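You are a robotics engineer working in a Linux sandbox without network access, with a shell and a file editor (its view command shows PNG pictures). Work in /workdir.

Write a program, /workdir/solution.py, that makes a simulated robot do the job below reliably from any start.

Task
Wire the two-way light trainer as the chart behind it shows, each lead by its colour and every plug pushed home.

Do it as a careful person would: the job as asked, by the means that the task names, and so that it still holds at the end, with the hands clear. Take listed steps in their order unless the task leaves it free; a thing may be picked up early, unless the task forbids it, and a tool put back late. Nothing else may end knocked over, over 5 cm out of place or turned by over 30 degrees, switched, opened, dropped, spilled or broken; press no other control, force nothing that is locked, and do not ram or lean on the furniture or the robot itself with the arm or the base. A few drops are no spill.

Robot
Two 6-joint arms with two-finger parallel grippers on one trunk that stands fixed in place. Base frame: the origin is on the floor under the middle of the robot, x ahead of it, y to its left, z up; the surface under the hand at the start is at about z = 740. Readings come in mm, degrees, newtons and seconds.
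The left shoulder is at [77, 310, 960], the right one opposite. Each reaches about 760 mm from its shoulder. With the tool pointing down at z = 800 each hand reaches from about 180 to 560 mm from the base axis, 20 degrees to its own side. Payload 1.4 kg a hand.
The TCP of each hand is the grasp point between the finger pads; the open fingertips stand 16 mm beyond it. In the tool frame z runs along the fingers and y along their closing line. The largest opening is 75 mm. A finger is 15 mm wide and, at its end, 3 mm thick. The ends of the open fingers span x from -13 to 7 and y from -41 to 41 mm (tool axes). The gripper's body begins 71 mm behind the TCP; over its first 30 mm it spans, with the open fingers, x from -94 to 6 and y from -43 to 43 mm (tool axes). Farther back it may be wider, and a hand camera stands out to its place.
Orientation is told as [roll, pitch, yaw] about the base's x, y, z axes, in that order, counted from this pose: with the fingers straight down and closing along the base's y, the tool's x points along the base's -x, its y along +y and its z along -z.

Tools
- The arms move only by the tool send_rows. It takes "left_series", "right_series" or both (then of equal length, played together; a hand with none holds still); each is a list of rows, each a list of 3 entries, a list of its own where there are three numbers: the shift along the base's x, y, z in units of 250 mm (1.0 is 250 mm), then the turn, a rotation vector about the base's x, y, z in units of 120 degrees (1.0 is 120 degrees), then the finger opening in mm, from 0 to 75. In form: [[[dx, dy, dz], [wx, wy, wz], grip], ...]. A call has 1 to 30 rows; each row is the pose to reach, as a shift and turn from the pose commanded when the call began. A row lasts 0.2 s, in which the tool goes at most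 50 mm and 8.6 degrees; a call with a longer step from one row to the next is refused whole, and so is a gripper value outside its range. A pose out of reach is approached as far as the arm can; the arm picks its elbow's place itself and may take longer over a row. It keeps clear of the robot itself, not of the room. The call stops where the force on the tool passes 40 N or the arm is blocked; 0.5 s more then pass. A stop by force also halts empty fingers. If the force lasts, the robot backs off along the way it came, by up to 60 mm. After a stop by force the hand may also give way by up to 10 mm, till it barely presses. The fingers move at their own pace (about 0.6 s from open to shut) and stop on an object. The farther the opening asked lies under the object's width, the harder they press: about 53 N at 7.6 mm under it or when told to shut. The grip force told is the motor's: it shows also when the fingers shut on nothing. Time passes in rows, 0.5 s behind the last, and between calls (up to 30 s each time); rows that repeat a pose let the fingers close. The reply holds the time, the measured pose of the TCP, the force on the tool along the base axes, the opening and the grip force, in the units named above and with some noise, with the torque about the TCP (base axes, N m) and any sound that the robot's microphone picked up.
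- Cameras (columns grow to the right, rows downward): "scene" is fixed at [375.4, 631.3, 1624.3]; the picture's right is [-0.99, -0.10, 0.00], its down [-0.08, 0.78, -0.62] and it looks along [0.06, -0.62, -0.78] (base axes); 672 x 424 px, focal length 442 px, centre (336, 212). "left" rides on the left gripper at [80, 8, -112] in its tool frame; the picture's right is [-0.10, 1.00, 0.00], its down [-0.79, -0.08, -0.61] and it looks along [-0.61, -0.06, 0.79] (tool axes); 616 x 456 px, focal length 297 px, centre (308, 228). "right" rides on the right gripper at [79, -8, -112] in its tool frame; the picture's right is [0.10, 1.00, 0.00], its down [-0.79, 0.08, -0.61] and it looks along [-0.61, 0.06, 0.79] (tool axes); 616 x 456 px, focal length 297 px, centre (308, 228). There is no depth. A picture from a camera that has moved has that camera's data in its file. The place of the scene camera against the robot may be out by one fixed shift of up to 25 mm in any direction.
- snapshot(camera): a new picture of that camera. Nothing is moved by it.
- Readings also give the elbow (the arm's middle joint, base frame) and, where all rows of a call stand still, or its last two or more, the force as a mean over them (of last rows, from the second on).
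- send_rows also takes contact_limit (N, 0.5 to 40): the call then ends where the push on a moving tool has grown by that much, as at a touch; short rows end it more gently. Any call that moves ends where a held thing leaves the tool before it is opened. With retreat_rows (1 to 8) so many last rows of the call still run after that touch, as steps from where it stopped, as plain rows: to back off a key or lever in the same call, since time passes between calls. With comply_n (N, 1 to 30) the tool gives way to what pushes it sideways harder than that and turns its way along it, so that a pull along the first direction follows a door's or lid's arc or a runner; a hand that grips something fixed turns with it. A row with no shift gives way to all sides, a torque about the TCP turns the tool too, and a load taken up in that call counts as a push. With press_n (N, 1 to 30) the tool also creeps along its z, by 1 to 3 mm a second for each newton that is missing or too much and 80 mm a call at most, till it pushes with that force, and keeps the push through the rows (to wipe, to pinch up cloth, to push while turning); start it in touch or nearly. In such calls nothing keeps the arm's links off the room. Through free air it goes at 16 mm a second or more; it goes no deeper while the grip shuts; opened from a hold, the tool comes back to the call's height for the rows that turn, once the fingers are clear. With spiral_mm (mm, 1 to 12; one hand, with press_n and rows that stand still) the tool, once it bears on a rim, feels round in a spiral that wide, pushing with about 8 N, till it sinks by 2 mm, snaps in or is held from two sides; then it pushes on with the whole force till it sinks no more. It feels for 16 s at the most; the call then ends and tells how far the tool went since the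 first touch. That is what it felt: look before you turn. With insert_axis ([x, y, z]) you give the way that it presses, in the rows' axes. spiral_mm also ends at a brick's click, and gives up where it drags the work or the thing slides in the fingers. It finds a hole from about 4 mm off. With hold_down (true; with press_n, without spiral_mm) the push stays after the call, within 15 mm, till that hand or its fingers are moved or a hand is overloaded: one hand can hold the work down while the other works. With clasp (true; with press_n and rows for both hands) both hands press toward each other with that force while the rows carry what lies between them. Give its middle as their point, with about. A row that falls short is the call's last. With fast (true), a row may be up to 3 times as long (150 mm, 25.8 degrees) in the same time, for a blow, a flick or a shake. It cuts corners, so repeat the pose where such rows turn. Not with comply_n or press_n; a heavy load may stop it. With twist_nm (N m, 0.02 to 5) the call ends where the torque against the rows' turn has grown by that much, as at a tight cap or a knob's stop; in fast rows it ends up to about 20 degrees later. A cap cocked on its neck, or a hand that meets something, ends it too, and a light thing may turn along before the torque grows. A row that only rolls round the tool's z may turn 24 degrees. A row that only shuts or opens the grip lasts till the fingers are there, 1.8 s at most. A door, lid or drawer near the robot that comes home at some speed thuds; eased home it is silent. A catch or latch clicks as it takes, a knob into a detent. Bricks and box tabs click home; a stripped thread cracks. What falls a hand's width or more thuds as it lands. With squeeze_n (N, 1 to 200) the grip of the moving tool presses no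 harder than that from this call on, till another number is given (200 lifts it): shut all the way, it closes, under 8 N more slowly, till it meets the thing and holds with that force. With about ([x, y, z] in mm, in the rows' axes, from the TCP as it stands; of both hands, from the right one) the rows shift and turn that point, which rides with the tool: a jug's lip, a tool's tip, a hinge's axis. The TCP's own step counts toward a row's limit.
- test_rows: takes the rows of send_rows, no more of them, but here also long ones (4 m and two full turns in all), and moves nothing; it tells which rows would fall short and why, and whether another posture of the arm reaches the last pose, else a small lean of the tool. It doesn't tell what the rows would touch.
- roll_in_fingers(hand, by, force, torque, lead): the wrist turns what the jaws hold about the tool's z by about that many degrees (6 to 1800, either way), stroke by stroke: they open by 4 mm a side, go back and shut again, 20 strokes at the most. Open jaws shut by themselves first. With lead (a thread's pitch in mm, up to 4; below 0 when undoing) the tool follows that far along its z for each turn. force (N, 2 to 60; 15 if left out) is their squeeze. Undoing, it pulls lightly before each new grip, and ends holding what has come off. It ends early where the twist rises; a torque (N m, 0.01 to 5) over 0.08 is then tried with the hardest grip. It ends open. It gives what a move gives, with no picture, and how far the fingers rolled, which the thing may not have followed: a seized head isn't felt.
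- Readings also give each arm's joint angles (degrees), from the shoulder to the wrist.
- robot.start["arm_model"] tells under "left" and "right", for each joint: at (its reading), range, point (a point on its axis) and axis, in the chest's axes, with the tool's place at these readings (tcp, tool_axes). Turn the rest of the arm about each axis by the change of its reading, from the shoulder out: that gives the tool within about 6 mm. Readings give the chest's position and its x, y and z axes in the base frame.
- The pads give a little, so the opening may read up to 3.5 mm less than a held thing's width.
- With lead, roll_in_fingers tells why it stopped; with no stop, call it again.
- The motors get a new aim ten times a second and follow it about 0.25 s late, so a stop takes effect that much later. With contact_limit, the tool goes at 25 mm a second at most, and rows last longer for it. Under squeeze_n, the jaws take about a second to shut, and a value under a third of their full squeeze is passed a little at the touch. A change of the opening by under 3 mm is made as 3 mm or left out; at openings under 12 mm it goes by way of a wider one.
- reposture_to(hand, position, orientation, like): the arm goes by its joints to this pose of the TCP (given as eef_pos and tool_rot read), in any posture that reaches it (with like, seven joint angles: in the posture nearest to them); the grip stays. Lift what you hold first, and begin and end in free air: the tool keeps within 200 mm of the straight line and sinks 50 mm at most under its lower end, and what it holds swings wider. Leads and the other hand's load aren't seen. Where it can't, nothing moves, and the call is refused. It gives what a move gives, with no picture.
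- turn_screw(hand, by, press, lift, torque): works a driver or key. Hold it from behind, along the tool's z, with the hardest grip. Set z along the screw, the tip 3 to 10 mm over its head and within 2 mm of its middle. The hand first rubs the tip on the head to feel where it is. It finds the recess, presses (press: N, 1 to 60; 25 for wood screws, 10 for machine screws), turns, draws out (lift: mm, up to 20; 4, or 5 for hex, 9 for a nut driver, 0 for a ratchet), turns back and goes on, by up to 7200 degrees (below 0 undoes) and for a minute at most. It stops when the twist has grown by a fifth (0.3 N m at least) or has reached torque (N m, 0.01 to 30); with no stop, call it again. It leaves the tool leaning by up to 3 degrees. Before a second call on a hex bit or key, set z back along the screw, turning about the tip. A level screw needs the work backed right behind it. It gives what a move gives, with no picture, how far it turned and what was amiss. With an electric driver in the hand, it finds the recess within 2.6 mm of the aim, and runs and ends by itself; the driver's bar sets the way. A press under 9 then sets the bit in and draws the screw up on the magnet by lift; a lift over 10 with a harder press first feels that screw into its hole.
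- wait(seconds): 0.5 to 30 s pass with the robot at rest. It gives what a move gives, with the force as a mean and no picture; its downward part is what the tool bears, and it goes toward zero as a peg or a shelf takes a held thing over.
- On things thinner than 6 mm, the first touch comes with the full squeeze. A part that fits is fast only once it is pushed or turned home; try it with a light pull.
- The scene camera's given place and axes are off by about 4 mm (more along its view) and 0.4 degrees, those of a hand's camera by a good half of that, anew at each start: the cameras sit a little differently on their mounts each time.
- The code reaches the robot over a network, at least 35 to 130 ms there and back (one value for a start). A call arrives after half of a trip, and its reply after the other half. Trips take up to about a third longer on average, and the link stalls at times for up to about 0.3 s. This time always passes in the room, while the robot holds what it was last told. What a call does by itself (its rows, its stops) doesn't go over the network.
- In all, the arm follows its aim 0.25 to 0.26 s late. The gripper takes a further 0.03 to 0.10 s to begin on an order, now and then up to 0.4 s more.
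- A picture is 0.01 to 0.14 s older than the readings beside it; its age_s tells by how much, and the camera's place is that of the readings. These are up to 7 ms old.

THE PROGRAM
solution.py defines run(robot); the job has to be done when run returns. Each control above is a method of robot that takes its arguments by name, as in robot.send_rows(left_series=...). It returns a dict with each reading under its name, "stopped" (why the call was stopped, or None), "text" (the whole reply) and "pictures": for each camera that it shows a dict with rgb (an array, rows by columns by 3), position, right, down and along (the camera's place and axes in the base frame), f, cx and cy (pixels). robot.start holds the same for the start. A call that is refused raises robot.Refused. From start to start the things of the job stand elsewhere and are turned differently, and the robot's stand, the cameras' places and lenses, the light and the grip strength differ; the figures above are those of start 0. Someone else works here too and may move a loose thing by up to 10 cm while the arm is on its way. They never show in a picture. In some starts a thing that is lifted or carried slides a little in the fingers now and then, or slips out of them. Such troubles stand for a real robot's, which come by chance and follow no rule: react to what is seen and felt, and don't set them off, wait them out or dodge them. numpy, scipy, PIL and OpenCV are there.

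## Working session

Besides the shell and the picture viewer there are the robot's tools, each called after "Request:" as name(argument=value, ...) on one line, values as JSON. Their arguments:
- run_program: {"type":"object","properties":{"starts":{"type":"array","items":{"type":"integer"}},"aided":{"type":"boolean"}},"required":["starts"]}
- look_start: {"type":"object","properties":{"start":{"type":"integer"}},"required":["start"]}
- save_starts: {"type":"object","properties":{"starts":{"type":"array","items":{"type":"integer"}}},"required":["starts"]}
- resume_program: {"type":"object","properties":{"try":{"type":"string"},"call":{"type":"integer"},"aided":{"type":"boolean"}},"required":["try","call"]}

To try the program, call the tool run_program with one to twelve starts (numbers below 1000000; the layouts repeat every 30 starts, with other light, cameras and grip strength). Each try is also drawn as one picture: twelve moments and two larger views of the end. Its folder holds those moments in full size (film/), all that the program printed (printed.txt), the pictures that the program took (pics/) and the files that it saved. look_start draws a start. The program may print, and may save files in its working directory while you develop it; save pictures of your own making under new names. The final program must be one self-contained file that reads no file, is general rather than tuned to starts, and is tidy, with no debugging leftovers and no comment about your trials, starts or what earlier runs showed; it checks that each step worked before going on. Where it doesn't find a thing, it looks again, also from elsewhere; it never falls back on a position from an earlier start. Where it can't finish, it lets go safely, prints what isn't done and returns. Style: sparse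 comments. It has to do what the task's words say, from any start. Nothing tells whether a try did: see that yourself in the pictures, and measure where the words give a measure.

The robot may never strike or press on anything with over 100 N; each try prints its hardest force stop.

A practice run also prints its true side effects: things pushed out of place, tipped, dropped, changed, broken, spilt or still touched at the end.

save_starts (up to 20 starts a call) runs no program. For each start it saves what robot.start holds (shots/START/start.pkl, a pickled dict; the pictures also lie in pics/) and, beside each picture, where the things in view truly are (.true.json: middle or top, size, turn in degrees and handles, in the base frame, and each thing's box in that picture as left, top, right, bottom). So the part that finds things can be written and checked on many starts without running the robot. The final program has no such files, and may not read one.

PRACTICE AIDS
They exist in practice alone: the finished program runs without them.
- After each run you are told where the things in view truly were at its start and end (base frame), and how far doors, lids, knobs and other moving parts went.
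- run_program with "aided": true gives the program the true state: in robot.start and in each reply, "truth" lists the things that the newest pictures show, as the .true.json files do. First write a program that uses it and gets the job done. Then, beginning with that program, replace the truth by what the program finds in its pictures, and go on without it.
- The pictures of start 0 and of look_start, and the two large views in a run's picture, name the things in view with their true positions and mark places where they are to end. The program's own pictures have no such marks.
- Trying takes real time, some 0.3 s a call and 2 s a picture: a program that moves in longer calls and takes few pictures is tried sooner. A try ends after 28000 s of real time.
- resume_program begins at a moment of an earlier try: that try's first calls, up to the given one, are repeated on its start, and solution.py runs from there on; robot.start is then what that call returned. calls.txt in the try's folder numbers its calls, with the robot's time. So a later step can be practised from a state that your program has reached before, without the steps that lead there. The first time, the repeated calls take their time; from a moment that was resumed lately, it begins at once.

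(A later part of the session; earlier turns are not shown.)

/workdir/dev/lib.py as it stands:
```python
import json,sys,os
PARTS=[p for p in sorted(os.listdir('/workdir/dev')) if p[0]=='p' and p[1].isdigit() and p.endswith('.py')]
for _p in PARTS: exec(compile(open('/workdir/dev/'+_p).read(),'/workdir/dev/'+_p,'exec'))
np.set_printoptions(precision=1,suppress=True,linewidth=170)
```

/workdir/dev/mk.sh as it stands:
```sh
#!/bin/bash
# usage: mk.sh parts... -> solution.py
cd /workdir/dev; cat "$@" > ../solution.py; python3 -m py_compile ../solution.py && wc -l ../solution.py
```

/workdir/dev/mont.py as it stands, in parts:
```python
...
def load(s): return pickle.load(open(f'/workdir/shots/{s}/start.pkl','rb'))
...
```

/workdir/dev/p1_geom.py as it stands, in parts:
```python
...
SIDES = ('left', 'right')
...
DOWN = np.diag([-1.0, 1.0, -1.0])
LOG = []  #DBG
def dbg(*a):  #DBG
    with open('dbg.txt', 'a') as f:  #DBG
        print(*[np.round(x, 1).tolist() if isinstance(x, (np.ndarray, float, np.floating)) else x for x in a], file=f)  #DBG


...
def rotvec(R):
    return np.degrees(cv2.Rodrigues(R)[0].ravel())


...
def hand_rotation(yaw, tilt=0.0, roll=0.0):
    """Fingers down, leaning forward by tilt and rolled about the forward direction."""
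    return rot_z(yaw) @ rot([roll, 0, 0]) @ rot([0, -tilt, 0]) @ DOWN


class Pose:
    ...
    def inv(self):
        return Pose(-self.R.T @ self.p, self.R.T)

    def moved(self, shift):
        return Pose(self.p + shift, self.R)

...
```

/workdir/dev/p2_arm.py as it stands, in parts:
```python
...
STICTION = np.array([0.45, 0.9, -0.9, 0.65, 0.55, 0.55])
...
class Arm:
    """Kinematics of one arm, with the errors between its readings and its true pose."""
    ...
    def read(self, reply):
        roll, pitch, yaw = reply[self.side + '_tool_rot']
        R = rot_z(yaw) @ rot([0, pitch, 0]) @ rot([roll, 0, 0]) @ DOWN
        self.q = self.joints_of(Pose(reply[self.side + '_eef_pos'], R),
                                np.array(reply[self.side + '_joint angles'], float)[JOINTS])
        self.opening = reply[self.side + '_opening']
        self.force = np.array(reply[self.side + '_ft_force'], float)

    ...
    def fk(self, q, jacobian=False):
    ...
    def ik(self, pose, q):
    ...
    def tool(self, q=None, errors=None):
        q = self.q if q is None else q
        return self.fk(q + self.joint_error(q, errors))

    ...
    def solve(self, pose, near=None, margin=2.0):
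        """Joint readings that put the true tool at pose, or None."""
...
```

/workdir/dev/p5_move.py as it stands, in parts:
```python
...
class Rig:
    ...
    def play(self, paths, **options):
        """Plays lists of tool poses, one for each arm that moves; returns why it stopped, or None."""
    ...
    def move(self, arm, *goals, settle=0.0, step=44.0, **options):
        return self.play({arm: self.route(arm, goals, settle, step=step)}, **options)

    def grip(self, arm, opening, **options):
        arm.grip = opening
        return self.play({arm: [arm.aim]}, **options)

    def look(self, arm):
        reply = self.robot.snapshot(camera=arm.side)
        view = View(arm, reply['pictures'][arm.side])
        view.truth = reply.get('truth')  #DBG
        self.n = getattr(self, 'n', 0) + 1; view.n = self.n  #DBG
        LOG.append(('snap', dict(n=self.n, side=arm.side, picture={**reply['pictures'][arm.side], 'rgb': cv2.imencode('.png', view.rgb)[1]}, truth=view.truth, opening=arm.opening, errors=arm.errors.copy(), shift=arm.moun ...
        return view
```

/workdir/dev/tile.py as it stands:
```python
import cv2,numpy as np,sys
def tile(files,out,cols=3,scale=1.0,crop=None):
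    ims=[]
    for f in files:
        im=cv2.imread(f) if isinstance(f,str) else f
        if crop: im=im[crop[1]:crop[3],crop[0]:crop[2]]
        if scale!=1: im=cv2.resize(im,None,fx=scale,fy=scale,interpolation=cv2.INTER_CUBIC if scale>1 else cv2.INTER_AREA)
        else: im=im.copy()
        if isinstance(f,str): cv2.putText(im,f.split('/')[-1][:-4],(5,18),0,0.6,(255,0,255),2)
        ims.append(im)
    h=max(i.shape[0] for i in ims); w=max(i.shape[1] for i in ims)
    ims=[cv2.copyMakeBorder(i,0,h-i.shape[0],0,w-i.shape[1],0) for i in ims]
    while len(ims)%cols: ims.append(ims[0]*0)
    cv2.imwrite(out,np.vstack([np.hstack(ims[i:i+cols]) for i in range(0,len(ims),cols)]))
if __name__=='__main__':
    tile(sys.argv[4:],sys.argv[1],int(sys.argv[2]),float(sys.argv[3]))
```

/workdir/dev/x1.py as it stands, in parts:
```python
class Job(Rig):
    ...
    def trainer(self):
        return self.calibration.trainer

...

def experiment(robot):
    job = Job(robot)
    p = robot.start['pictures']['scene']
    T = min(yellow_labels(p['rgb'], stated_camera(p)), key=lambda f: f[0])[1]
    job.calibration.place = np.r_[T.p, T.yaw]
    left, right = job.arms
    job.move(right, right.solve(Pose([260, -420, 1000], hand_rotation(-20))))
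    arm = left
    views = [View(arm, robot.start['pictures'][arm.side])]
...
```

```bash
cd /workdir; tail -n +21 runs/007_start0/dbg.txt | cut -c1-900; ls runs/007_start0/pics | grep png
```

```text
reach left 1.0 t 19.2 dq [0.09, 0.42, -0.11, -0.18, 0.25, -0.0] dp [0.6, -0.1, -2.0] dR [0.3, 0.0, 0.0] F [1.0, -0.6, 0.1] o 74.9
reach left 1.6 t 22.8 dq [0.23, -0.19, 0.6, -0.24, 0.13, 0.08] dp [-2.4, -0.9, -1.8] dR [0.1, 0.2, -0.1] F [-0.3, -0.8, 0.5] o 74.9
reach left 2.4 t 26.6 dq [0.04, -0.01, 0.2, -0.11, 0.13, -0.08] dp [-0.7, 0.1, -0.9] dR [0.1, 0.1, -0.1] F [-0.7, -0.1, -0.4] o 74.9
reach left 1.0 t 29.9 dq [-0.07, 0.24, 0.3, -0.37, -0.08, -0.16] dp [-0.2, 0.6, -2.9] dR [0.1, 0.1, -0.1] F [-0.2, 0.1, -1.2] o 74.9
reach left 1.6 t 32.5 dq [-0.02, 0.25, 0.14, -0.21, 0.05, -0.26] dp [-0.2, 0.5, -2.0] dR [0.2, 0.1, -0.2] F [0.2, -0.8, 0.5] o 74.9
reach left 2.4 t 35.3 dq [-0.07, 0.35, 0.0, -0.17, -0.03, 0.11] dp [0.3, -0.0, -1.8] dR [0.1, 0.2, 0.2] F [0.1, -1.3, 0.3] o 74.9
reach left 1.0 t 38.1 dq [0.12, 0.22, -0.2, 0.09, -0.11, 0.02] dp [-0.0, -1.2, -0.4] dR [-0.0, 0.2, -0.1] F [0.8, -0.6, 0.5] o 74.9
reach left 1.6 t 41.6 dq [0.07, 0.22, 0.21, -0.39, -0.01, -0.21] dp [0.0, -0.3, -1.9] dR [0.1, -0.0, -0.3] F [-0.2, 0.3, -0.6] o 74.9
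reach left 2.4 t 44.0 dq [0.08, -0.3, 0.36, 0.05, 0.23, -0.11] dp [-1.8, 0.8, -0.6] dR [0.3, 0.0, -0.1] F [-0.4, 0.8, -0.3] o 74.9
reach left 1.0 t 46.5 dq [-0.05, 0.2, 0.16, -0.11, 0.07, -0.01] dp [-0.7, 0.5, -1.8] dR [0.1, 0.3, 0.1] F [0.0, -1.0, 0.3] o 74.9
reach left 1.6 t 49.4 dq [0.32, 0.07, 0.31, 0.05, 0.07, -0.14] dp [-2.7, -0.4, -2.1] dR [0.3, 0.3, -0.4] F [-1.4, 1.3, 0.2] o 74.9
reach left 2.4 t 52.2 dq [0.19, -0.33, 0.67, -0.3, 0.06, 0.09] dp [-2.5, -0.6, -1.5] dR [0.0, 0.0, -0.1] F [-1.1, 0.2, -0.2] o 74.9
reach left 1.0 t 55.2 dq [-0.13, -0.13, 0.34, -0.35, 0.11, 0.0] dp [-0.2, 0.9, -0.9] dR [0.1, -0.2, 0.2] F [-0.2, 0.8, 0.3] o 74.9
reach left 1.6 t 58.3 dq [0.07, -0.1, 0.6, -0.49, -0.01, -0.0] dp [-1.4, 0.2, -1.9] dR [-0.0, 0.0, -0.1] F [0.4, 0.7, -0.5] o 74.9
reach left 2.4 t 61.3 dq [0.06, -0.17, 0.65, -0.46, 0.29, 0.22] dp [-1.9, 0.6, -2.0] dR [0.2, 0.1, 0.2] F [-0.3, -0.1, 0.4] o 74.9
reach left 1.0 t 64.7 dq [0.32, 0.11, 0.3, -0.23, 0.06, 0.14] dp [-1.9, -0.9, -1.9] dR [0.1, 0.1, -0.2] F [-1.0, 1.1, -0.5] o 74.9
reach left 1.6 t 67.6 dq [-0.01, 0.03, 0.31, -0.16, -0.15, -0.18] dp [-1.4, 0.2, -1.6] dR [0.0, 0.2, -0.2] F [-0.9, -0.4, 0.3] o 74.9
reach left 2.4 t 70.4 dq [-0.15, -0.0, 0.55, -0.36, -0.0, -0.0] dp [-0.7, 1.9, -2.4] dR [0.1, 0.2, 0.1] F [-1.6, 0.9, -0.9] o 74.9
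reach left 1.0 t 75.8 dq [0.02, -0.06, 0.04, -0.38, 0.17, 0.01] dp [1.5, 0.4, 0.0] dR [0.2, -0.4, -0.0] F [0.3, -0.1, 0.8] o 74.9
found [(np.float32(0.53), [404.3, 238.4, 746.0], np.float64(-98.0)), (np.float32(0.47), [450.2, 231.9, 746.0], np.float64(-95.3))] truth [([452.0, 237.9, 746.0], -97.0), ([406.0, 242.9, 746.0], -97.0)]
reach left 1.0 t 78.6 dq [-0.1, 0.11, 0.11, -0.08, -0.08, -0.16] dp [-0.6, 0.4, -1.0] dR [-0.1, 0.1, -0.0] F [-0.4, 0.8, -0.7] o 30.2
found [(np.float32(0.52), [404.6, 240.9, 746.0], np.float64(-99.6)), (np.float32(0.5), [449.7, 232.7, 746.0], np.float64(-95.1))] truth [([452.0, 237.9, 746.0], -97.0), ([406.0, 242.9, 746.0], -97.0)]
reach left 1.0 t 81.1 dq [-0.02, -0.16, 0.49, -0.27, 0.0, 0.21] dp [-2.0, 0.2, -0.6] dR [0.0, 0.1, 0.2] F [-1.1, 0.2, 0.1] o 30.2
reach left 1.0 t 83.5 dq [-0.0, 0.07, 0.23, -0.22, 0.1, -0.05] dp [-0.9, 0.4, -1.2] dR [0.1, 0.1, -0.1] F [-0.3, 0.3, 0.7] o 30.2
reach left 0 t 84.5 dq [-0.02, -0.27, 0.16, 0.02, 0.08, -0.1] dp [-0.2, 0.4, 1.0] dR [0.1, -0.1, -0.1] F [0.3, 0.4, -0.7] o 30.2
   z [405.8, 249.2, 759.5] [407.4, 253.9, 759.7]
reach left 0 t 85.3 dq [0.04, -0.53, 0.14, -0.1, 0.03, 0.03] dp [1.3, -0.2, 2.6] dR [0.0, -0.5, -0.0] F [0.4, -0.9, 0.9] o 30.2
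   z [407.3, 248.6, 759.1] [408.9, 253.3, 759.3]
reach left 0 t 86.1 dq [0.01, -0.67, -0.0, 0.41, 0.06, -0.09] dp [0.8, 0.1, 3.9] dR [0.0, -0.3, -0.1] F [-0.1, 0.0, 0.7] o 30.2
   z [406.7, 248.9, 758.4] [408.4, 253.6, 758.6]
reach left 0 t 86.9 dq [-0.04, -0.62, -0.06, 0.17, 0.03, -0.12] dp [2.1, 0.2, 3.8] dR [-0.0, -0.6, -0.1] F [-0.3, -0.1, 0.5] o 30.2
   z [408.1, 249.0, 756.3] [409.8, 253.7, 756.5]
reach left 0 t 87.8 dq [0.08, -0.71, -0.09, 0.24, 0.02, 0.0] dp [2.2, -0.5, 4.4] dR [-0.0, -0.6, -0.1] F [0.4, 1.1, 2.1] o 30.2
   z [408.2, 248.3, 754.9] [409.9, 253.0, 755.1]
grip clock: 89.1
left_eef_pos: [406.3, 253.6, 755.0]
left_tool_rot: [-0.4, -23.3, -100.1]
left_ft_force: [0.5, 0.2, 3.7]
left_mean force: [-0.35, 1.06, 3.51]
left_ft_torque: [0.05, 0.0, 0.02]
left_opening: 11.2
left_grasp_force: 52.9
left_joint angles: [3.5, 35.9, 0.0, 111.7, 35.6, 66.9, -97.4]
left_elbow: [235.1, 289.0, 1174.1]
right_eef_pos: [258.1, -415.8, 1000.5]
right_tool_rot: [-0.3, 0.3, -20.1]
right_ft_force: [-0.4, 1.3, -1.0]
right_mean force: [-0.66, 1.1, -0.77]
right_ft_torque: [-0.04, -0.01, -0.03]
right_opening: 74.9
right_grasp_force: 0.0
right_joint angles: [-28.5, 0.5, 0.0, 99.5, 80.3, 90.4, -8.4]
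right_elbow: [78.9, -311.1, 1224.0]
left joints allow a turn about the tool's z of: [20.0, -220.0]
chest position: [0.0, 0.0, 960.0]
chest axes: [[1.0, 0.0, 0.0001], [0.0, 1.0, 0.0], [-0.0001, 0.0, 1.0]]
reach left 0 t 90.3 dq [0.07, 0.45, 1.24, -1.22, 0.16, 0.1] dp [-4.6, 0.3, -7.1] dR [0.2, 0.5, 0.0] F [1.1, 0.3, -0.2] o 11.2
reach left 0 t 92.1 dq [0.25, 0.9, 0.0, -0.54, -0.11, -0.36] dp [0.9, -1.5, -4.2] dR [-0.1, 0.2, -0.6] F [1.2, 1.2, -0.1] o 11.2
reach left 1.0 t 96.8 dq [0.09, -0.01, 0.63, -0.23, -0.09, -0.13] dp [-2.6, 1.8, -2.7] dR [0.3, 0.3, -0.2] F [0.1, 0.5, 0.0] o 11.2
sight 14 left 167 92 [-0.7, -0.0, -0.1] [0.0, 0.2, -0.2]
reach left 1.0 t 99.3 dq [0.12, -0.61, 0.65, -0.11, 0.16, 0.04] dp [-1.5, 0.7, 2.1] dR [0.0, -0.2, -0.0] F [-2.1, 0.8, 0.5] o 11.2
sight 15 left 154 88 [-0.6, -1.6, 0.8] [-0.1, -0.0, -0.3]
reach left 1.0 t 101.9 dq [0.27, -0.45, 0.7, -0.4, 0.23, -0.05] dp [-1.9, -0.3, 0.8] dR [0.1, -0.3, -0.2] F [-0.4, 1.0, -0.2] o 11.2
sight 16 left 145 86 [0.1, -0.0, 0.5] [-0.0, -0.1, -0.2]
[464.7, -77.2, 780.0, -0.9] [0.0, -0.2, 0.6, -0.6, -1.7, 1.0, 0.2, 0.2, -0.1, -0.2, -0.0] [{'name': 'brown patch lead', 'centre': [591.0, 377.0, 743.0], 'corners': [[586.0, 437.0, 742.0], [557.0, 427.0, 742.0], [592.0, 300.0, 746.0], [636.0, 314.0, 746.0]], 'top_z': 746.0}, {'name': 'brown plug', 'centre': [645.0, 285.0, 746.0], 'size': [12.0, 12.0, 46.0], 'yaw': -162.0, 'tilt': 90, 'foot_top_z': [740.0, 752.0]}, {'name': 'brown plug', 'centre': [601.0, 272.0, 746.0], 'size': [12.0, 12.0, 46.0], 'yaw': -162.0, 'tilt': 90, 'foot_top_z': [740.0, 752.0]}, {'name': 'black patch lead', 'centre': [707.0, -410.0, 743.0], 'corners': [[686.0, -337.0, 746.0], [647.0, -362.0, 746.0], [728.0, -466.0, 742.0], [753.0, -449.0, 742.0]], 'top_z': 746.0}, {'name': 'black plug', 'centre':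 [631.0, -336.0, 746.0], 'size': [12.0, 12.0, 46.0], 'yaw': 33.0, 'tilt': 90, 'foot_top_z': [740.0, 752.0]}, {'name': 'b
000_left.png
000_right.png
000_scene.png
003_left.png
006_left.png
008_left.png
011_left.png
013_left.png
043_left.png
045_left.png
048_left.png
050_left.png
057_left.png
059_left.png
061_left.png
064_left.png
065_scene.png
067_left.png
070_left.png
072_left.png
073_scene.png
```

```bash
cd /workdir/runs/007_start0; python3 ../../dev/tile.py ../../dev/t.png 3 1 pics/043_left.png pics/045_left.png pics/048_left.png pics/057_left.png pics/059_left.png pics/061_left.png pics/064_left.png pics/067_left.png pics/072_left.png; tail -3 calls.txt | cut -c1-300; ls -la . film | head -40
```

```text
55 101.9 s send_rows
56 102.0 s snapshot
57 102.3 s snapshot
.:
total 7624
drwxr-xr-x 4 agent agent    4096 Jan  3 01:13 .
drwxr-xr-x 9 agent agent    4096 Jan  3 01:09 ..
-rw-r--r-- 1 agent agent    1111 Jan  1  1970 calls.txt
-rw-r--r-- 1 agent agent    9948 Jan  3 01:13 dbg.txt
drwxr-xr-x 2 agent agent    4096 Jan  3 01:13 film
-rw-r--r-- 1 agent agent 1688982 Jan  1  1970 film.png
-rw-r--r-- 1 agent agent 6037929 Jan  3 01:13 log.pkl
drwxr-xr-x 2 agent agent    4096 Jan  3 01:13 pics
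-rw-r--r-- 1 agent agent     686 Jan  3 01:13 printed.txt
-rw-r--r-- 1 agent agent   36234 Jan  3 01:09 solution.py
-rw-r--r-- 1 agent agent       0 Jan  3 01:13 state.pkl

film:
total 3620
drwxr-xr-x 2 agent agent   4096 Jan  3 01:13 .
drwxr-xr-x 4 agent agent   4096 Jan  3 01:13 ..
-rw-r--r-- 1 agent agent 343959 Jan  1  1970 00_0s.png
-rw-r--r-- 1 agent agent 293269 Jan  1  1970 01_13s.png
-rw-r--r-- 1 agent agent 295309 Jan  1  1970 02_19s.png
-rw-r--r-- 1 agent agent 294243 Jan  1  1970 03_32s.png
-rw-r--r-- 1 agent agent 295810 Jan  1  1970 04_44s.png
-rw-r--r-- 1 agent agent 295574 Jan  1  1970 05_55s.png
-rw-r--r-- 1 agent agent 295009 Jan  1  1970 06_61s.png
-rw-r--r-- 1 agent agent 291934 Jan  1  1970 07_76s.png
-rw-r--r-- 1 agent agent 294163 Jan  1  1970 08_86s.png
-rw-r--r-- 1 agent agent 337553 Jan  1  1970 09_92s.png
-rw-r--r-- 1 agent agent 295476 Jan  1  1970 10_99s.png
-rw-r--r-- 1 agent agent 339306 Jan  1  1970 11_102s.png
```

View /workdir/dev/t.png

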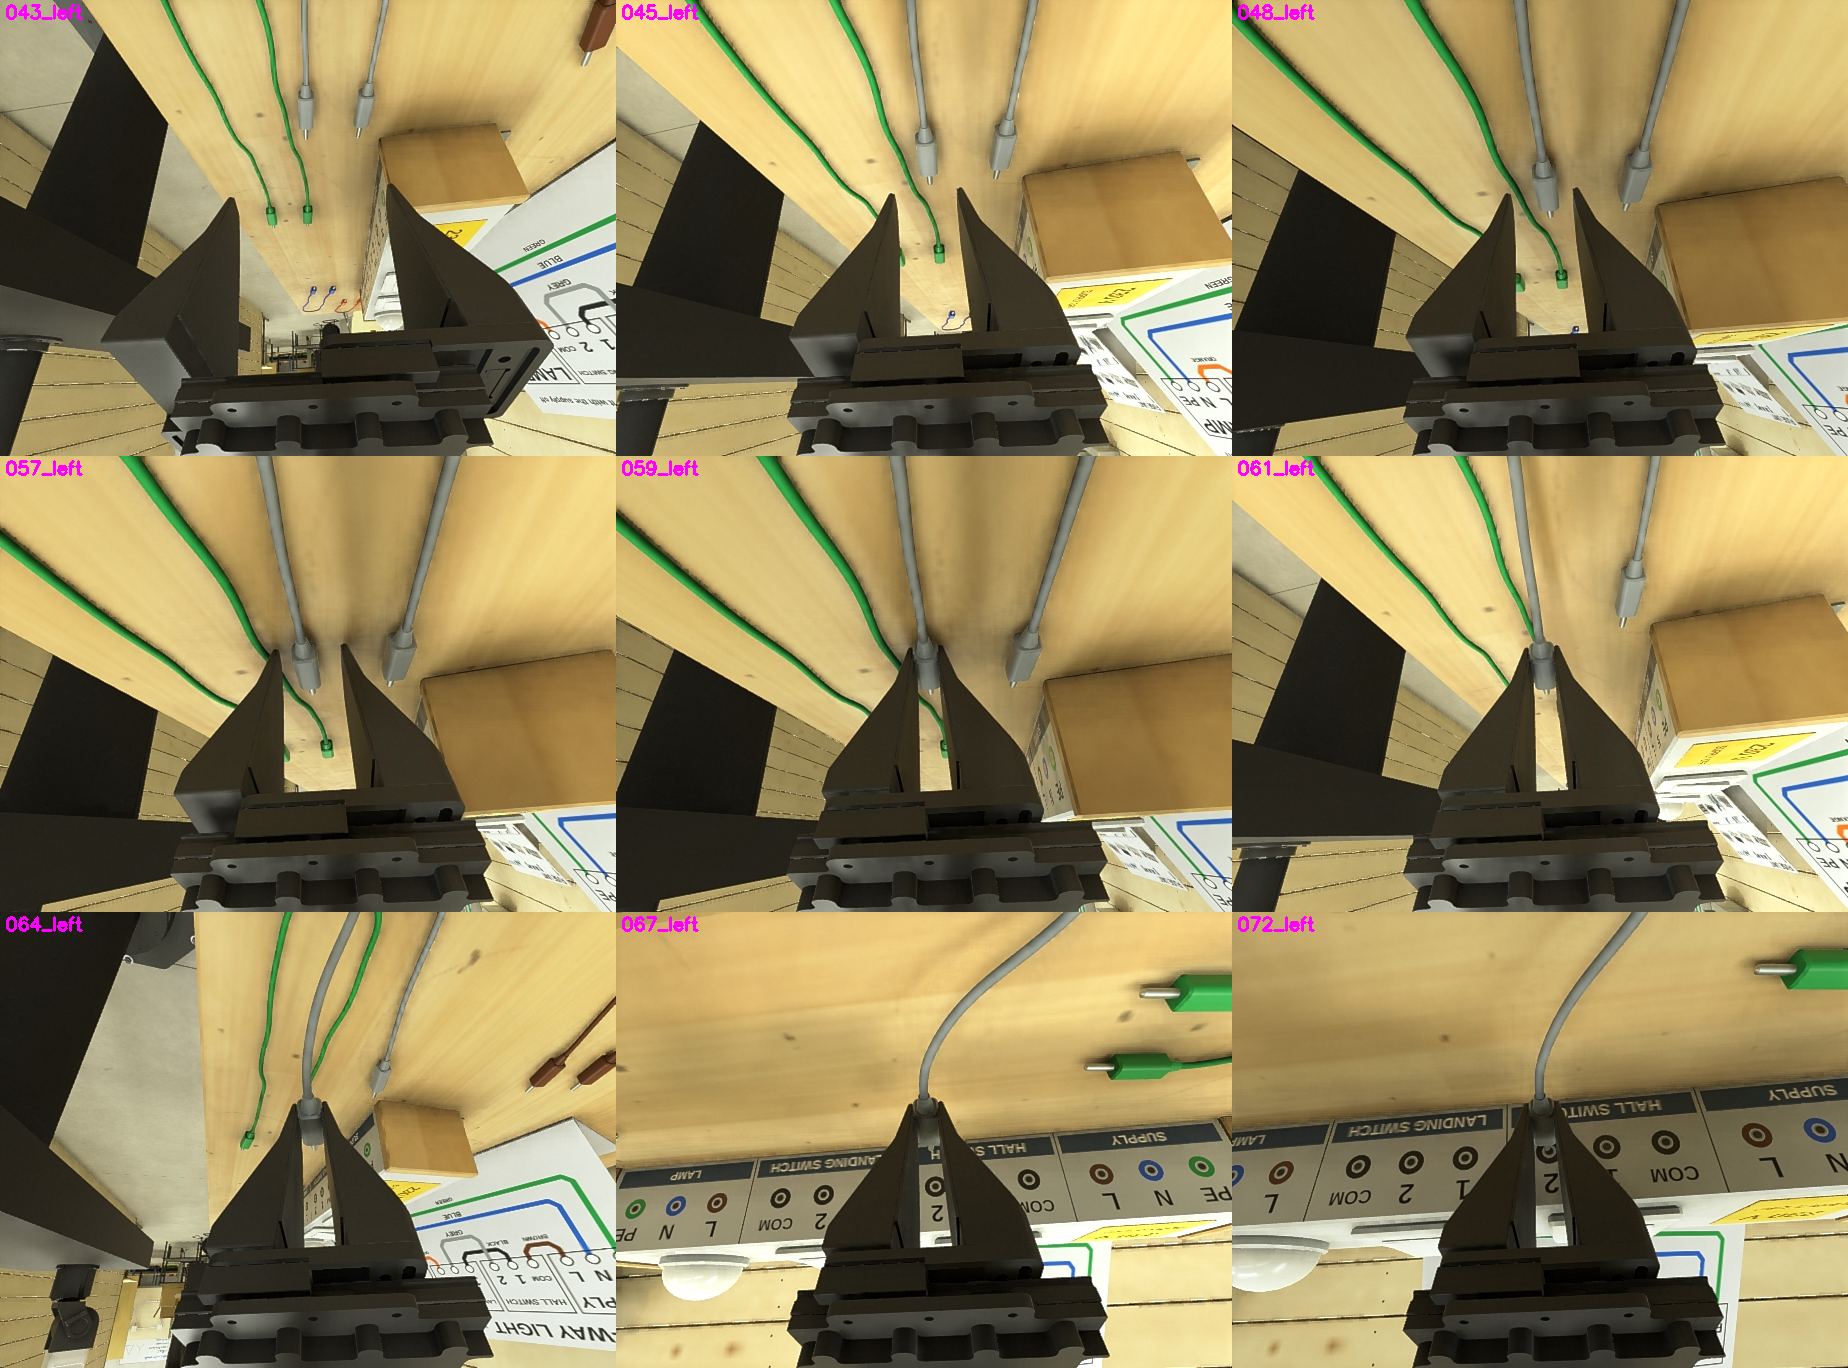

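```bash
cd /workdir/runs/007_start0; python3 - <<'EOF'
import sys; sys.path.insert(0,'/workdir/dev')
from tile import tile
tile([f'pics/{n}_left.png' for n in ('057','059','061','064','067','070','072')],'/workdir/dev/t.png',7,3.5,(275,160,345,310))
EOF
cat calls.txt | tail -22
```

```text
36 83.5 s send_rows
37 83.6 s snapshot
38 84.5 s send_rows
39 85.3 s send_rows
40 86.1 s send_rows
41 86.9 s send_rows
42 87.8 s send_rows
43 87.9 s snapshot
44 89.1 s send_rows
45 89.3 s snapshot
46 90.3 s send_rows
47 90.4 s snapshot
48 92.1 s send_rows
49 92.2 s snapshot
50 92.3 s snapshot
51 96.8 s send_rows
52 96.9 s snapshot
53 99.3 s send_rows
54 99.5 s snapshot
55 101.9 s send_rows
56 102.0 s snapshot
57 102.3 s snapshot
```

View /workdir/dev/t.png

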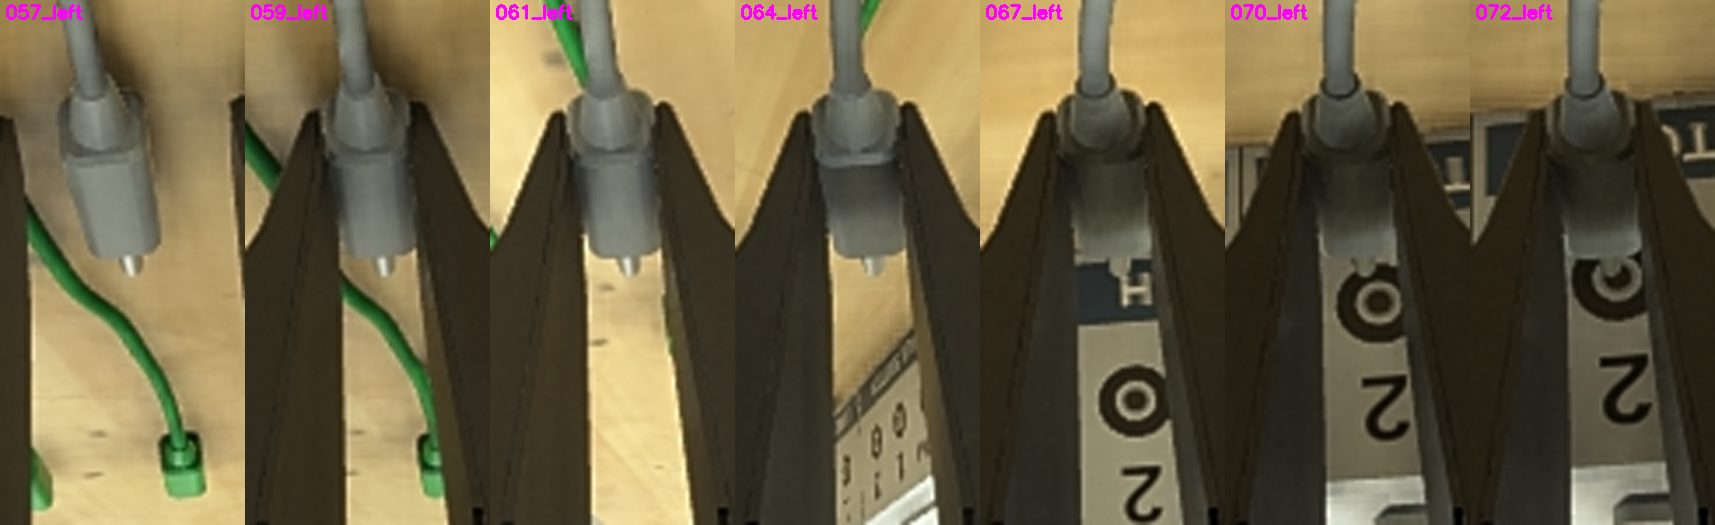

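```bash
cd /workdir/dev; python3 - <<'EOF'
s=open('x1.py').read()
head=s[:s.index('def experiment')]
open('xhead.py','w').write(head+'''
def resumed(robot, start, rundir, place):
    now = robot.start
    robot.start = pickle.load(open(f'/workdir/shots/{start}/start.pkl', 'rb'))
    job = Job(robot)
    for tag, e, k in pickle.load(open(f'/workdir/runs/{rundir}/log.pkl', 'rb')):
        if tag == 'snap':
            a = job.arms[SIDES.index(e['side'])]
            a.errors, a.mount_shift = e['errors'], e['shift']
    job.calibration.place = np.array(place)
    job.reply = robot.wait(seconds=0.5)
    for a in job.arms:
        a.read(job.reply); a.cmd = a.q.copy(); a.aim = a.fk(a.q); a.grip = 0 if a.opening < 14 else a.opening
    return job


def plugs_true(view, colour):
    return [(t['centre'], t['yaw'], t['tilt']) for t in view.truth if t['name'] == colour + ' plug']


def run(robot):
    try:
        experiment(robot)
    finally:
        pickle.dump(LOG, open('log.pkl', 'wb'))
''')
EOF
cat > x2.py <<'EOF'


def experiment(robot):
    job = resumed(robot, 0, '007_start0', [464.7, -77.2, 780.0, -0.9])
    arm = job.arms[0]
    axis = job.trainer.R[:, 0]
    def state(tag):
        v = job.look(arm)
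        t = job.trainer.inv() @ arm.tool()
        dbg(tag, job.reply['clock'], t.p, rotvec(t.R @ DOWN), 'F', arm.force, 'o', arm.opening, plugs_true(v, 'grey'))
        dbg('    ', [l for l in job.reply['text'].split('\n') if not l.startswith(('left_', 'right_', 'chest', 'clock', 'left j', 'right j'))])
    state('before')
    job.play({arm: [arm.aim] * 2}, press_n=28, spiral_mm=4, insert_axis=axis.tolist())
    state('pressed')
    job.play({arm: [arm.aim] * 2})
    state('relaxed')
    job.grip(arm, 22)
    state('opened')
    job.move(arm, arm.solve(arm.tool().moved([-10, 0, 45])))
    state('up')
    job.move(arm, arm.solve(arm.tool().moved([-60, 40, 45])))
    state('back')
    robot.snapshot(camera='scene')
EOF
./mk.sh p[1-5]_*.py xhead.py x2.py
```

```text
752 ../solution.py
```

Request:
resume_program(try="007_start0", call=57, aided=true)

```text
start 0: the program ran to its end; ended at 125 s after 13 calls; force stops 0; side effects: none; picture: runs/008_start0/film.png
truly, at the start (base frame, mm): brown patch lead middle [591.0, 377.0, 743.0]; brown plug middle [645.0, 285.0, 746.0], turned -162.0 degrees; brown plug middle [601.0, 272.0, 746.0], turned -162.0 degrees; black patch lead middle [707.0, -410.0, 743.0]; black plug middle [631.0, -336.0, 746.0], turned 33.0 degrees; black plug middle [670.0, -311.0, 746.0], turned 33.0 degrees; grey patch lead middle [441.0, 335.0, 743.0]; grey plug middle [451.0, 230.0, 746.0], turned 173.0 degrees; grey plug middle [405.0, 235.0, 746.0], turned 173.0 degrees; orange patch lead middle [432.0, -529.0, 743.0]; orange plug middle [429.0, -424.0, 746.0], turned -11.0 degrees; orange plug middle [474.0, -432.0, 746.0], turned -11.0 degrees; blue patch lead middle [347.0, -427.0, 742.0]; blue plug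 middle [360.0, -273.0, 746.0], turned -13.0 degrees; blue plug middle [404.0, -283.0, 746.0], turned -13.0 degrees; green patch lead middle [366.0, 242.0, 742.0]
truly, at the end (base frame, mm): brown patch lead middle [591.0, 377.0, 743.0]; brown plug middle [645.0, 285.0, 746.0], turned -162.0 degrees; brown plug middle [601.0, 272.0, 746.0], turned -162.0 degrees; black patch lead middle [707.0, -410.0, 743.0]; black plug middle [631.0, -336.0, 746.0], turned 33.0 degrees; black plug middle [670.0, -311.0, 746.0], turned 33.0 degrees; grey patch lead middle [351.0, 64.0, 746.0]; grey plug middle [411.0, 188.0, 746.0], turned -37.0 degrees; grey plug middle [450.0, -31.0, 746.0], turned -121.0 degrees; orange patch lead middle [432.0, -529.0, 743.0]; orange plug middle [429.0, -424.0, 746.0], turned -11.0 degrees; orange plug middle [474.0, -432.0, 746.0], turned -11.0 degrees; blue patch lead middle [347.0, -427.0, 742.0]; blue plug middle [360.0, -273.0, 746.0], turned -13.0 degrees; blue plug middle [404.0, -283.0, 746.0], turned -13.0 degrees; green patch lead middle [365.0, 241.0, 742.0]
```

```bash
cd /workdir; ls runs; cat runs/008*/dbg.txt | cut -c1-900; ls runs/008*/pics | grep png
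```

```text
002_start1
004_start0
005_start0
005_start1
005_start2
006_start0
007_start0
008_start0
before 103.5 [-49.7, 27.1, 12.5] [0.0, -25.3, -0.2] F [-1.4, 0.4, -0.6] o 11.2 [([411.0, 189.0, 746.0], -38.0, 88), ([440.0, -44.0, 781.0], -91.0, 91)]
     []
pressed 120.1 [-34.2, 26.5, 20.2] [3.8, -11.3, -4.7] F [-10.8, 2.8, -0.7] o 11.2 [([411.0, 189.0, 746.0], -39.0, 88), ([448.0, -46.0, 785.0], -95.0, 76)]
     ['the left tool went since the first touch: [3.2, 0.8, 11.2]']
relaxed 121.3 [-34.2, 26.5, 20.2] [3.8, -11.3, -4.7] F [-11.3, 2.9, 0.5] o 11.2 [([411.0, 189.0, 746.0], -39.0, 88), ([448.0, -46.0, 785.0], -95.0, 76)]
     []
opened 122.4 [-16.8, 21.8, 25.7] [2.6, -15.0, -3.5] F [-5.7, 1.3, 1.5] o 22.0 [([411.0, 188.0, 746.0], -37.0, 87), ([450.0, -31.0, 746.0], -121.0, 90)]
     []
up 123.6 [16.0, 12.9, 65.0] [1.0, -23.2, -0.5] F [0.8, -0.9, -0.4] o 22.0 [([411.0, 188.0, 746.0], -37.0, 87), ([450.0, -31.0, 746.0], -121.0, 90)]
     []
back 124.8 [18.1, 38.9, 121.9] [-2.6, -35.8, 3.3] F [1.8, -2.1, 0.1] o 22.0 [([411.0, 188.0, 746.0], -37.0, 87), ([450.0, -31.0, 746.0], -121.0, 90)]
     []
074_scene.png
076_left.png
079_left.png
081_left.png
083_left.png
085_left.png
087_left.png
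088_scene.png
```

```bash
cd /workdir/dev; cat > an11.py <<'EOF'
from lib import *
np.set_printoptions(precision=2)
st=pickle.load(open(f'/workdir/shots/0/start.pkl','rb'))
a=Arm(st,'left')
L=[e for t,e,k in pickle.load(open('/workdir/runs/008_start0/log.pkl','rb')) if t=='move']
for e in L:
    a.read(e); T,J=a.fk(a.q,True)
    w=np.r_[np.array(e['left_ft_force'])*1e-3*180/np.pi,e['left_ft_torque']]
    print(e['clock'],a.q,'tau',J.T@w,'F',e['left_ft_force'],e['left_ft_torque'],e.get('left_mean force'))
print(L[0]['text'])
EOF
python3 an11.py; cd ../runs/008_start0; python3 - <<'EOF'
import sys; sys.path.insert(0,'/workdir/dev')
from tile import tile
tile([f'pics/{n}_left.png' for n in ('076','079','083')],'/workdir/dev/t.png',3,2.5,(200,120,440,330))
EOF
```

```text
120.1 [ 43.71  68.84  36.31  68.34 101.9   36.55] tau [ 2.69  1.97  2.73  2.49 -1.03 -0.08] F [-10.8, 2.8, -0.7] [-0.01, 0.17, 0.0] [-8.7, 2.12, 0.47]
121.3 [ 43.71  68.84  36.31  68.34 101.9   36.55] tau [ 2.84  1.51  2.6   2.66 -1.03 -0.11] F [-11.3, 2.9, 0.5] [0.06, 0.18, -0.01] [-10.56, 2.78, 0.34]
122.4 [ 43.26  69.05  34.68  66.15 103.39  36.82] tau [ 1.35 -0.09  0.75  1.13 -0.4   0.11] F [-5.7, 1.3, 1.5] [-0.03, -0.09, 0.14] [-8.12, 1.73, 0.86]
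123.6 [ 42.86  70.22  24.25  68.14 107.59  38.03] tau [ 0.09  0.19 -0.02 -0.16 -0.08  0.02] F [0.8, -0.9, -0.4] [0.04, 0.11, 0.0] None
124.8 [ 42.41  43.87  64.78  42.11 113.33  38.22] tau [ 0.26 -0.12 -0.62 -0.54 -0.09  0.08] F [1.8, -2.1, 0.1] [0.06, 0.06, 0.03] None
clock: 120.1
left_eef_pos: [435.3, -46.6, 804.6]
left_tool_rot: [5.7, -12.3, -7.1]
left_ft_force: [-10.8, 2.8, -0.7]
left_mean force: [-8.7, 2.12, 0.47]
left_ft_torque: [-0.01, 0.17, 0.0]
left_opening: 11.2
left_grasp_force: 52.4
left_joint angles: [43.7, 68.9, 0.0, 36.1, 68.4, 101.8, 36.5]
left_elbow: [252.8, 115.9, 1055.1]
right_eef_pos: [258.1, -415.7, 1000.7]
right_tool_rot: [-0.3, 0.3, -20.1]
right_ft_force: [-0.4, 0.7, -0.8]
right_mean force: [-0.82, 0.88, -0.7]
right_ft_torque: [-0.04, 0.01, 0.0]
right_opening: 74.9
right_grasp_force: 0.1
right_joint angles: [-28.5, 0.5, 0.0, 99.5, 80.3, 90.4, -8.4]
right_elbow: [79.0, -310.9, 1223.8]
left joints allow a turn about the tool's z of: [20.0, -80.0]
the left tool went since the first touch: [3.2, 0.8, 11.2]
chest position: [-0.1, 0.0, 960.0]
chest axes: [[1.0, 0.0, 0.0002], [0.0, 1.0, 0.0], [-0.0002, 0.0, 1.0]]
```

View /workdir/dev/t.png

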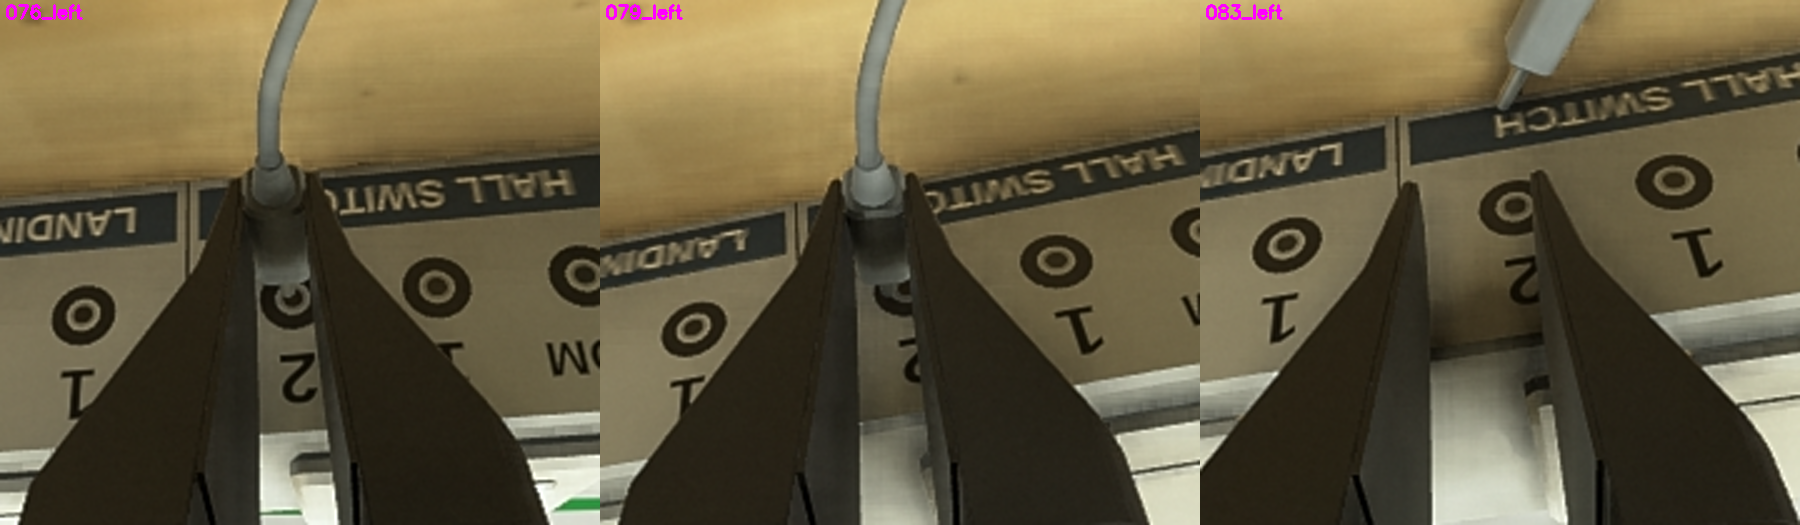

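```bash
cd /workdir/dev; cat >> an11.py <<'EOF'
qs=[];taus=[]
for e in L:
    a.read(e); qs.append(a.q.copy()); T,J=a.fk(a.q,True); taus.append(J.T@np.r_[np.array(e['left_ft_force'])*1e-3*180/np.pi,e['left_ft_torque']])
bel=a.fk(qs[0]); tgt=a.fk(qs[2]).moved([-10,0,45]); real4=a.fk(qs[3])
real3=Pose(real4.p-(tgt.p-bel.p),(tgt.R@bel.R.T).T@real4.R)
qc=a.ik(real3,qs[0]); print('cmd',qc,real3.p)
for i in (0,1,2): print('dq',qc-qs[i],'tau',taus[i],'K',taus[i]/np.radians(qc-qs[i]))
EOF
python3 an11.py | tail -4
```

```text
cmd [ 42.54  72.22  31.26  62.58 105.92  37.17] [477.3 -55.5 799.4]
dq [-1.17  3.37 -5.05 -5.76  4.02  0.62] tau [ 2.69  1.97  2.73  2.49 -1.03 -0.08] K [-131.68   33.53  -30.93  -24.81  -14.74   -7.42]
dq [-1.17  3.37 -5.05 -5.76  4.02  0.62] tau [ 2.84  1.51  2.6   2.66 -1.03 -0.11] K [-138.81   25.61  -29.46  -26.5   -14.64  -10.5 ]
dq [-0.72  3.17 -3.42 -3.57  2.53  0.35] tau [ 1.35 -0.09  0.75  1.13 -0.4   0.11] K [-107.62   -1.65  -12.65  -18.19   -9.1    17.45]
```

```bash
cd /workdir/dev; cat > x3.py <<'EOF'


def experiment(robot):
    job = resumed(robot, 0, '007_start0', [464.7, -77.2, 780.0, -0.9])
    arm = job.arms[0]
    S = np.abs(STICTION)
    def state(tag, look=True):
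        t = job.trainer.inv() @ arm.tool()
        T, J = arm.fk(arm.q, True)
        tau = -J.T @ np.r_[arm.force * 1e-3 * 180 / np.pi, job.reply['left_ft_torque']]
        LOG.append(('K', dict(dq=arm.cmd - arm.q, tau=tau, q=arm.q.copy()), {}))
        dbg(tag, job.reply['clock'], t.p, rotvec(t.R @ DOWN), 'F', arm.force, 'dq', arm.cmd - arm.q, 'tau', tau, plugs_true(job.look(arm), 'grey')[1:] if look else '',
            [l for l in job.reply['text'].split('\n') if not l.startswith(('left_', 'right_', 'chest', 'clock', 'left j', 'right j'))])
    def goal(x):
        return arm.solve(job.trainer @ Pose([x, 27.8, 11.5], hand_rotation(0, 25)), arm.q)
    def nudge(q):
        d = q - arm.q
        job.play({arm: [arm.fk(q + 0.8 * S * np.clip(d / 0.15, -1, 1))]})
    for i in range(3):
        job.move(arm, goal(-48), settle=1.0)
        state('settle', i == 2)
    for x in (-48, -48, -45, -42, -42, -39, -36, -33, -30, -27):
        nudge(goal(x))
        state('nudge %d' % x, x > -43)
    q0 = arm.cmd.copy()
    for j, a in ((3, -4), (3, -8), (4, 4), (0, -1.5), (1, 2), (2, -2), (5, 4)):
        q = q0.copy(); q[3] -= 4; q[j] = q0[j] + a
        job.move(arm, q)
        state('joint %d %.0f' % (j, a), False)
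    job.move(arm, q0)
    state('end')
EOF
./mk.sh p[1-5]_*.py xhead.py x3.py
```

```text
760 ../solution.py
```

Request:
resume_program(try="007_start0", call=57, aided=true)

```text
start 0: the program ran to its end; ended at 127 s after 31 calls; force stops 0; side effects: tw grey lead b is still touched; picture: runs/009_start0/film.png
truly, at the start (base frame, mm): brown patch lead middle [591.0, 377.0, 743.0]; brown plug middle [645.0, 285.0, 746.0], turned -162.0 degrees; brown plug middle [601.0, 272.0, 746.0], turned -162.0 degrees; black patch lead middle [707.0, -410.0, 743.0]; black plug middle [631.0, -336.0, 746.0], turned 33.0 degrees; black plug middle [670.0, -311.0, 746.0], turned 33.0 degrees; grey patch lead middle [441.0, 335.0, 743.0]; grey plug middle [451.0, 230.0, 746.0], turned 173.0 degrees; grey plug middle [405.0, 235.0, 746.0], turned 173.0 degrees; orange patch lead middle [432.0, -529.0, 743.0]; orange plug middle [429.0, -424.0, 746.0], turned -11.0 degrees; orange plug middle [474.0, -432.0, 746.0], turned -11.0 degrees; blue patch lead middle [347.0, -427.0, 742.0]; blue plug middle [360.0, -273.0, 746.0], turned -13.0 degrees; blue plug middle [404.0, -283.0, 746.0], turned -13.0 degrees; green patch lead middle [366.0, 242.0, 742.0]
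truly, at the end (base frame, mm): brown patch lead middle [591.0, 377.0, 743.0]; brown plug middle [645.0, 285.0, 746.0], turned -162.0 degrees; brown plug middle [601.0, 272.0, 746.0], turned -162.0 degrees; black patch lead middle [707.0, -410.0, 743.0]; black plug middle [631.0, -336.0, 746.0], turned 33.0 degrees; black plug middle [670.0, -311.0, 746.0], turned 33.0 degrees; grey patch lead middle [355.0, 50.0, 757.0]; grey plug middle [411.0, 189.0, 746.0], turned -39.0 degrees; grey plug middle [457.0, -43.0, 780.0], turned -91.0 degrees; orange patch lead middle [432.0, -529.0, 743.0]; orange plug middle [429.0, -424.0, 746.0], turned -11.0 degrees; orange plug middle [474.0, -432.0, 746.0], turned -11.0 degrees; blue patch lead middle [347.0, -427.0, 742.0]; blue plug middle [360.0, -273.0, 746.0], turned -13.0 degrees; blue plug middle [404.0, -283.0, 746.0], turned -13.0 degrees; green patch lead middle [365.0, 241.0, 742.0]
```

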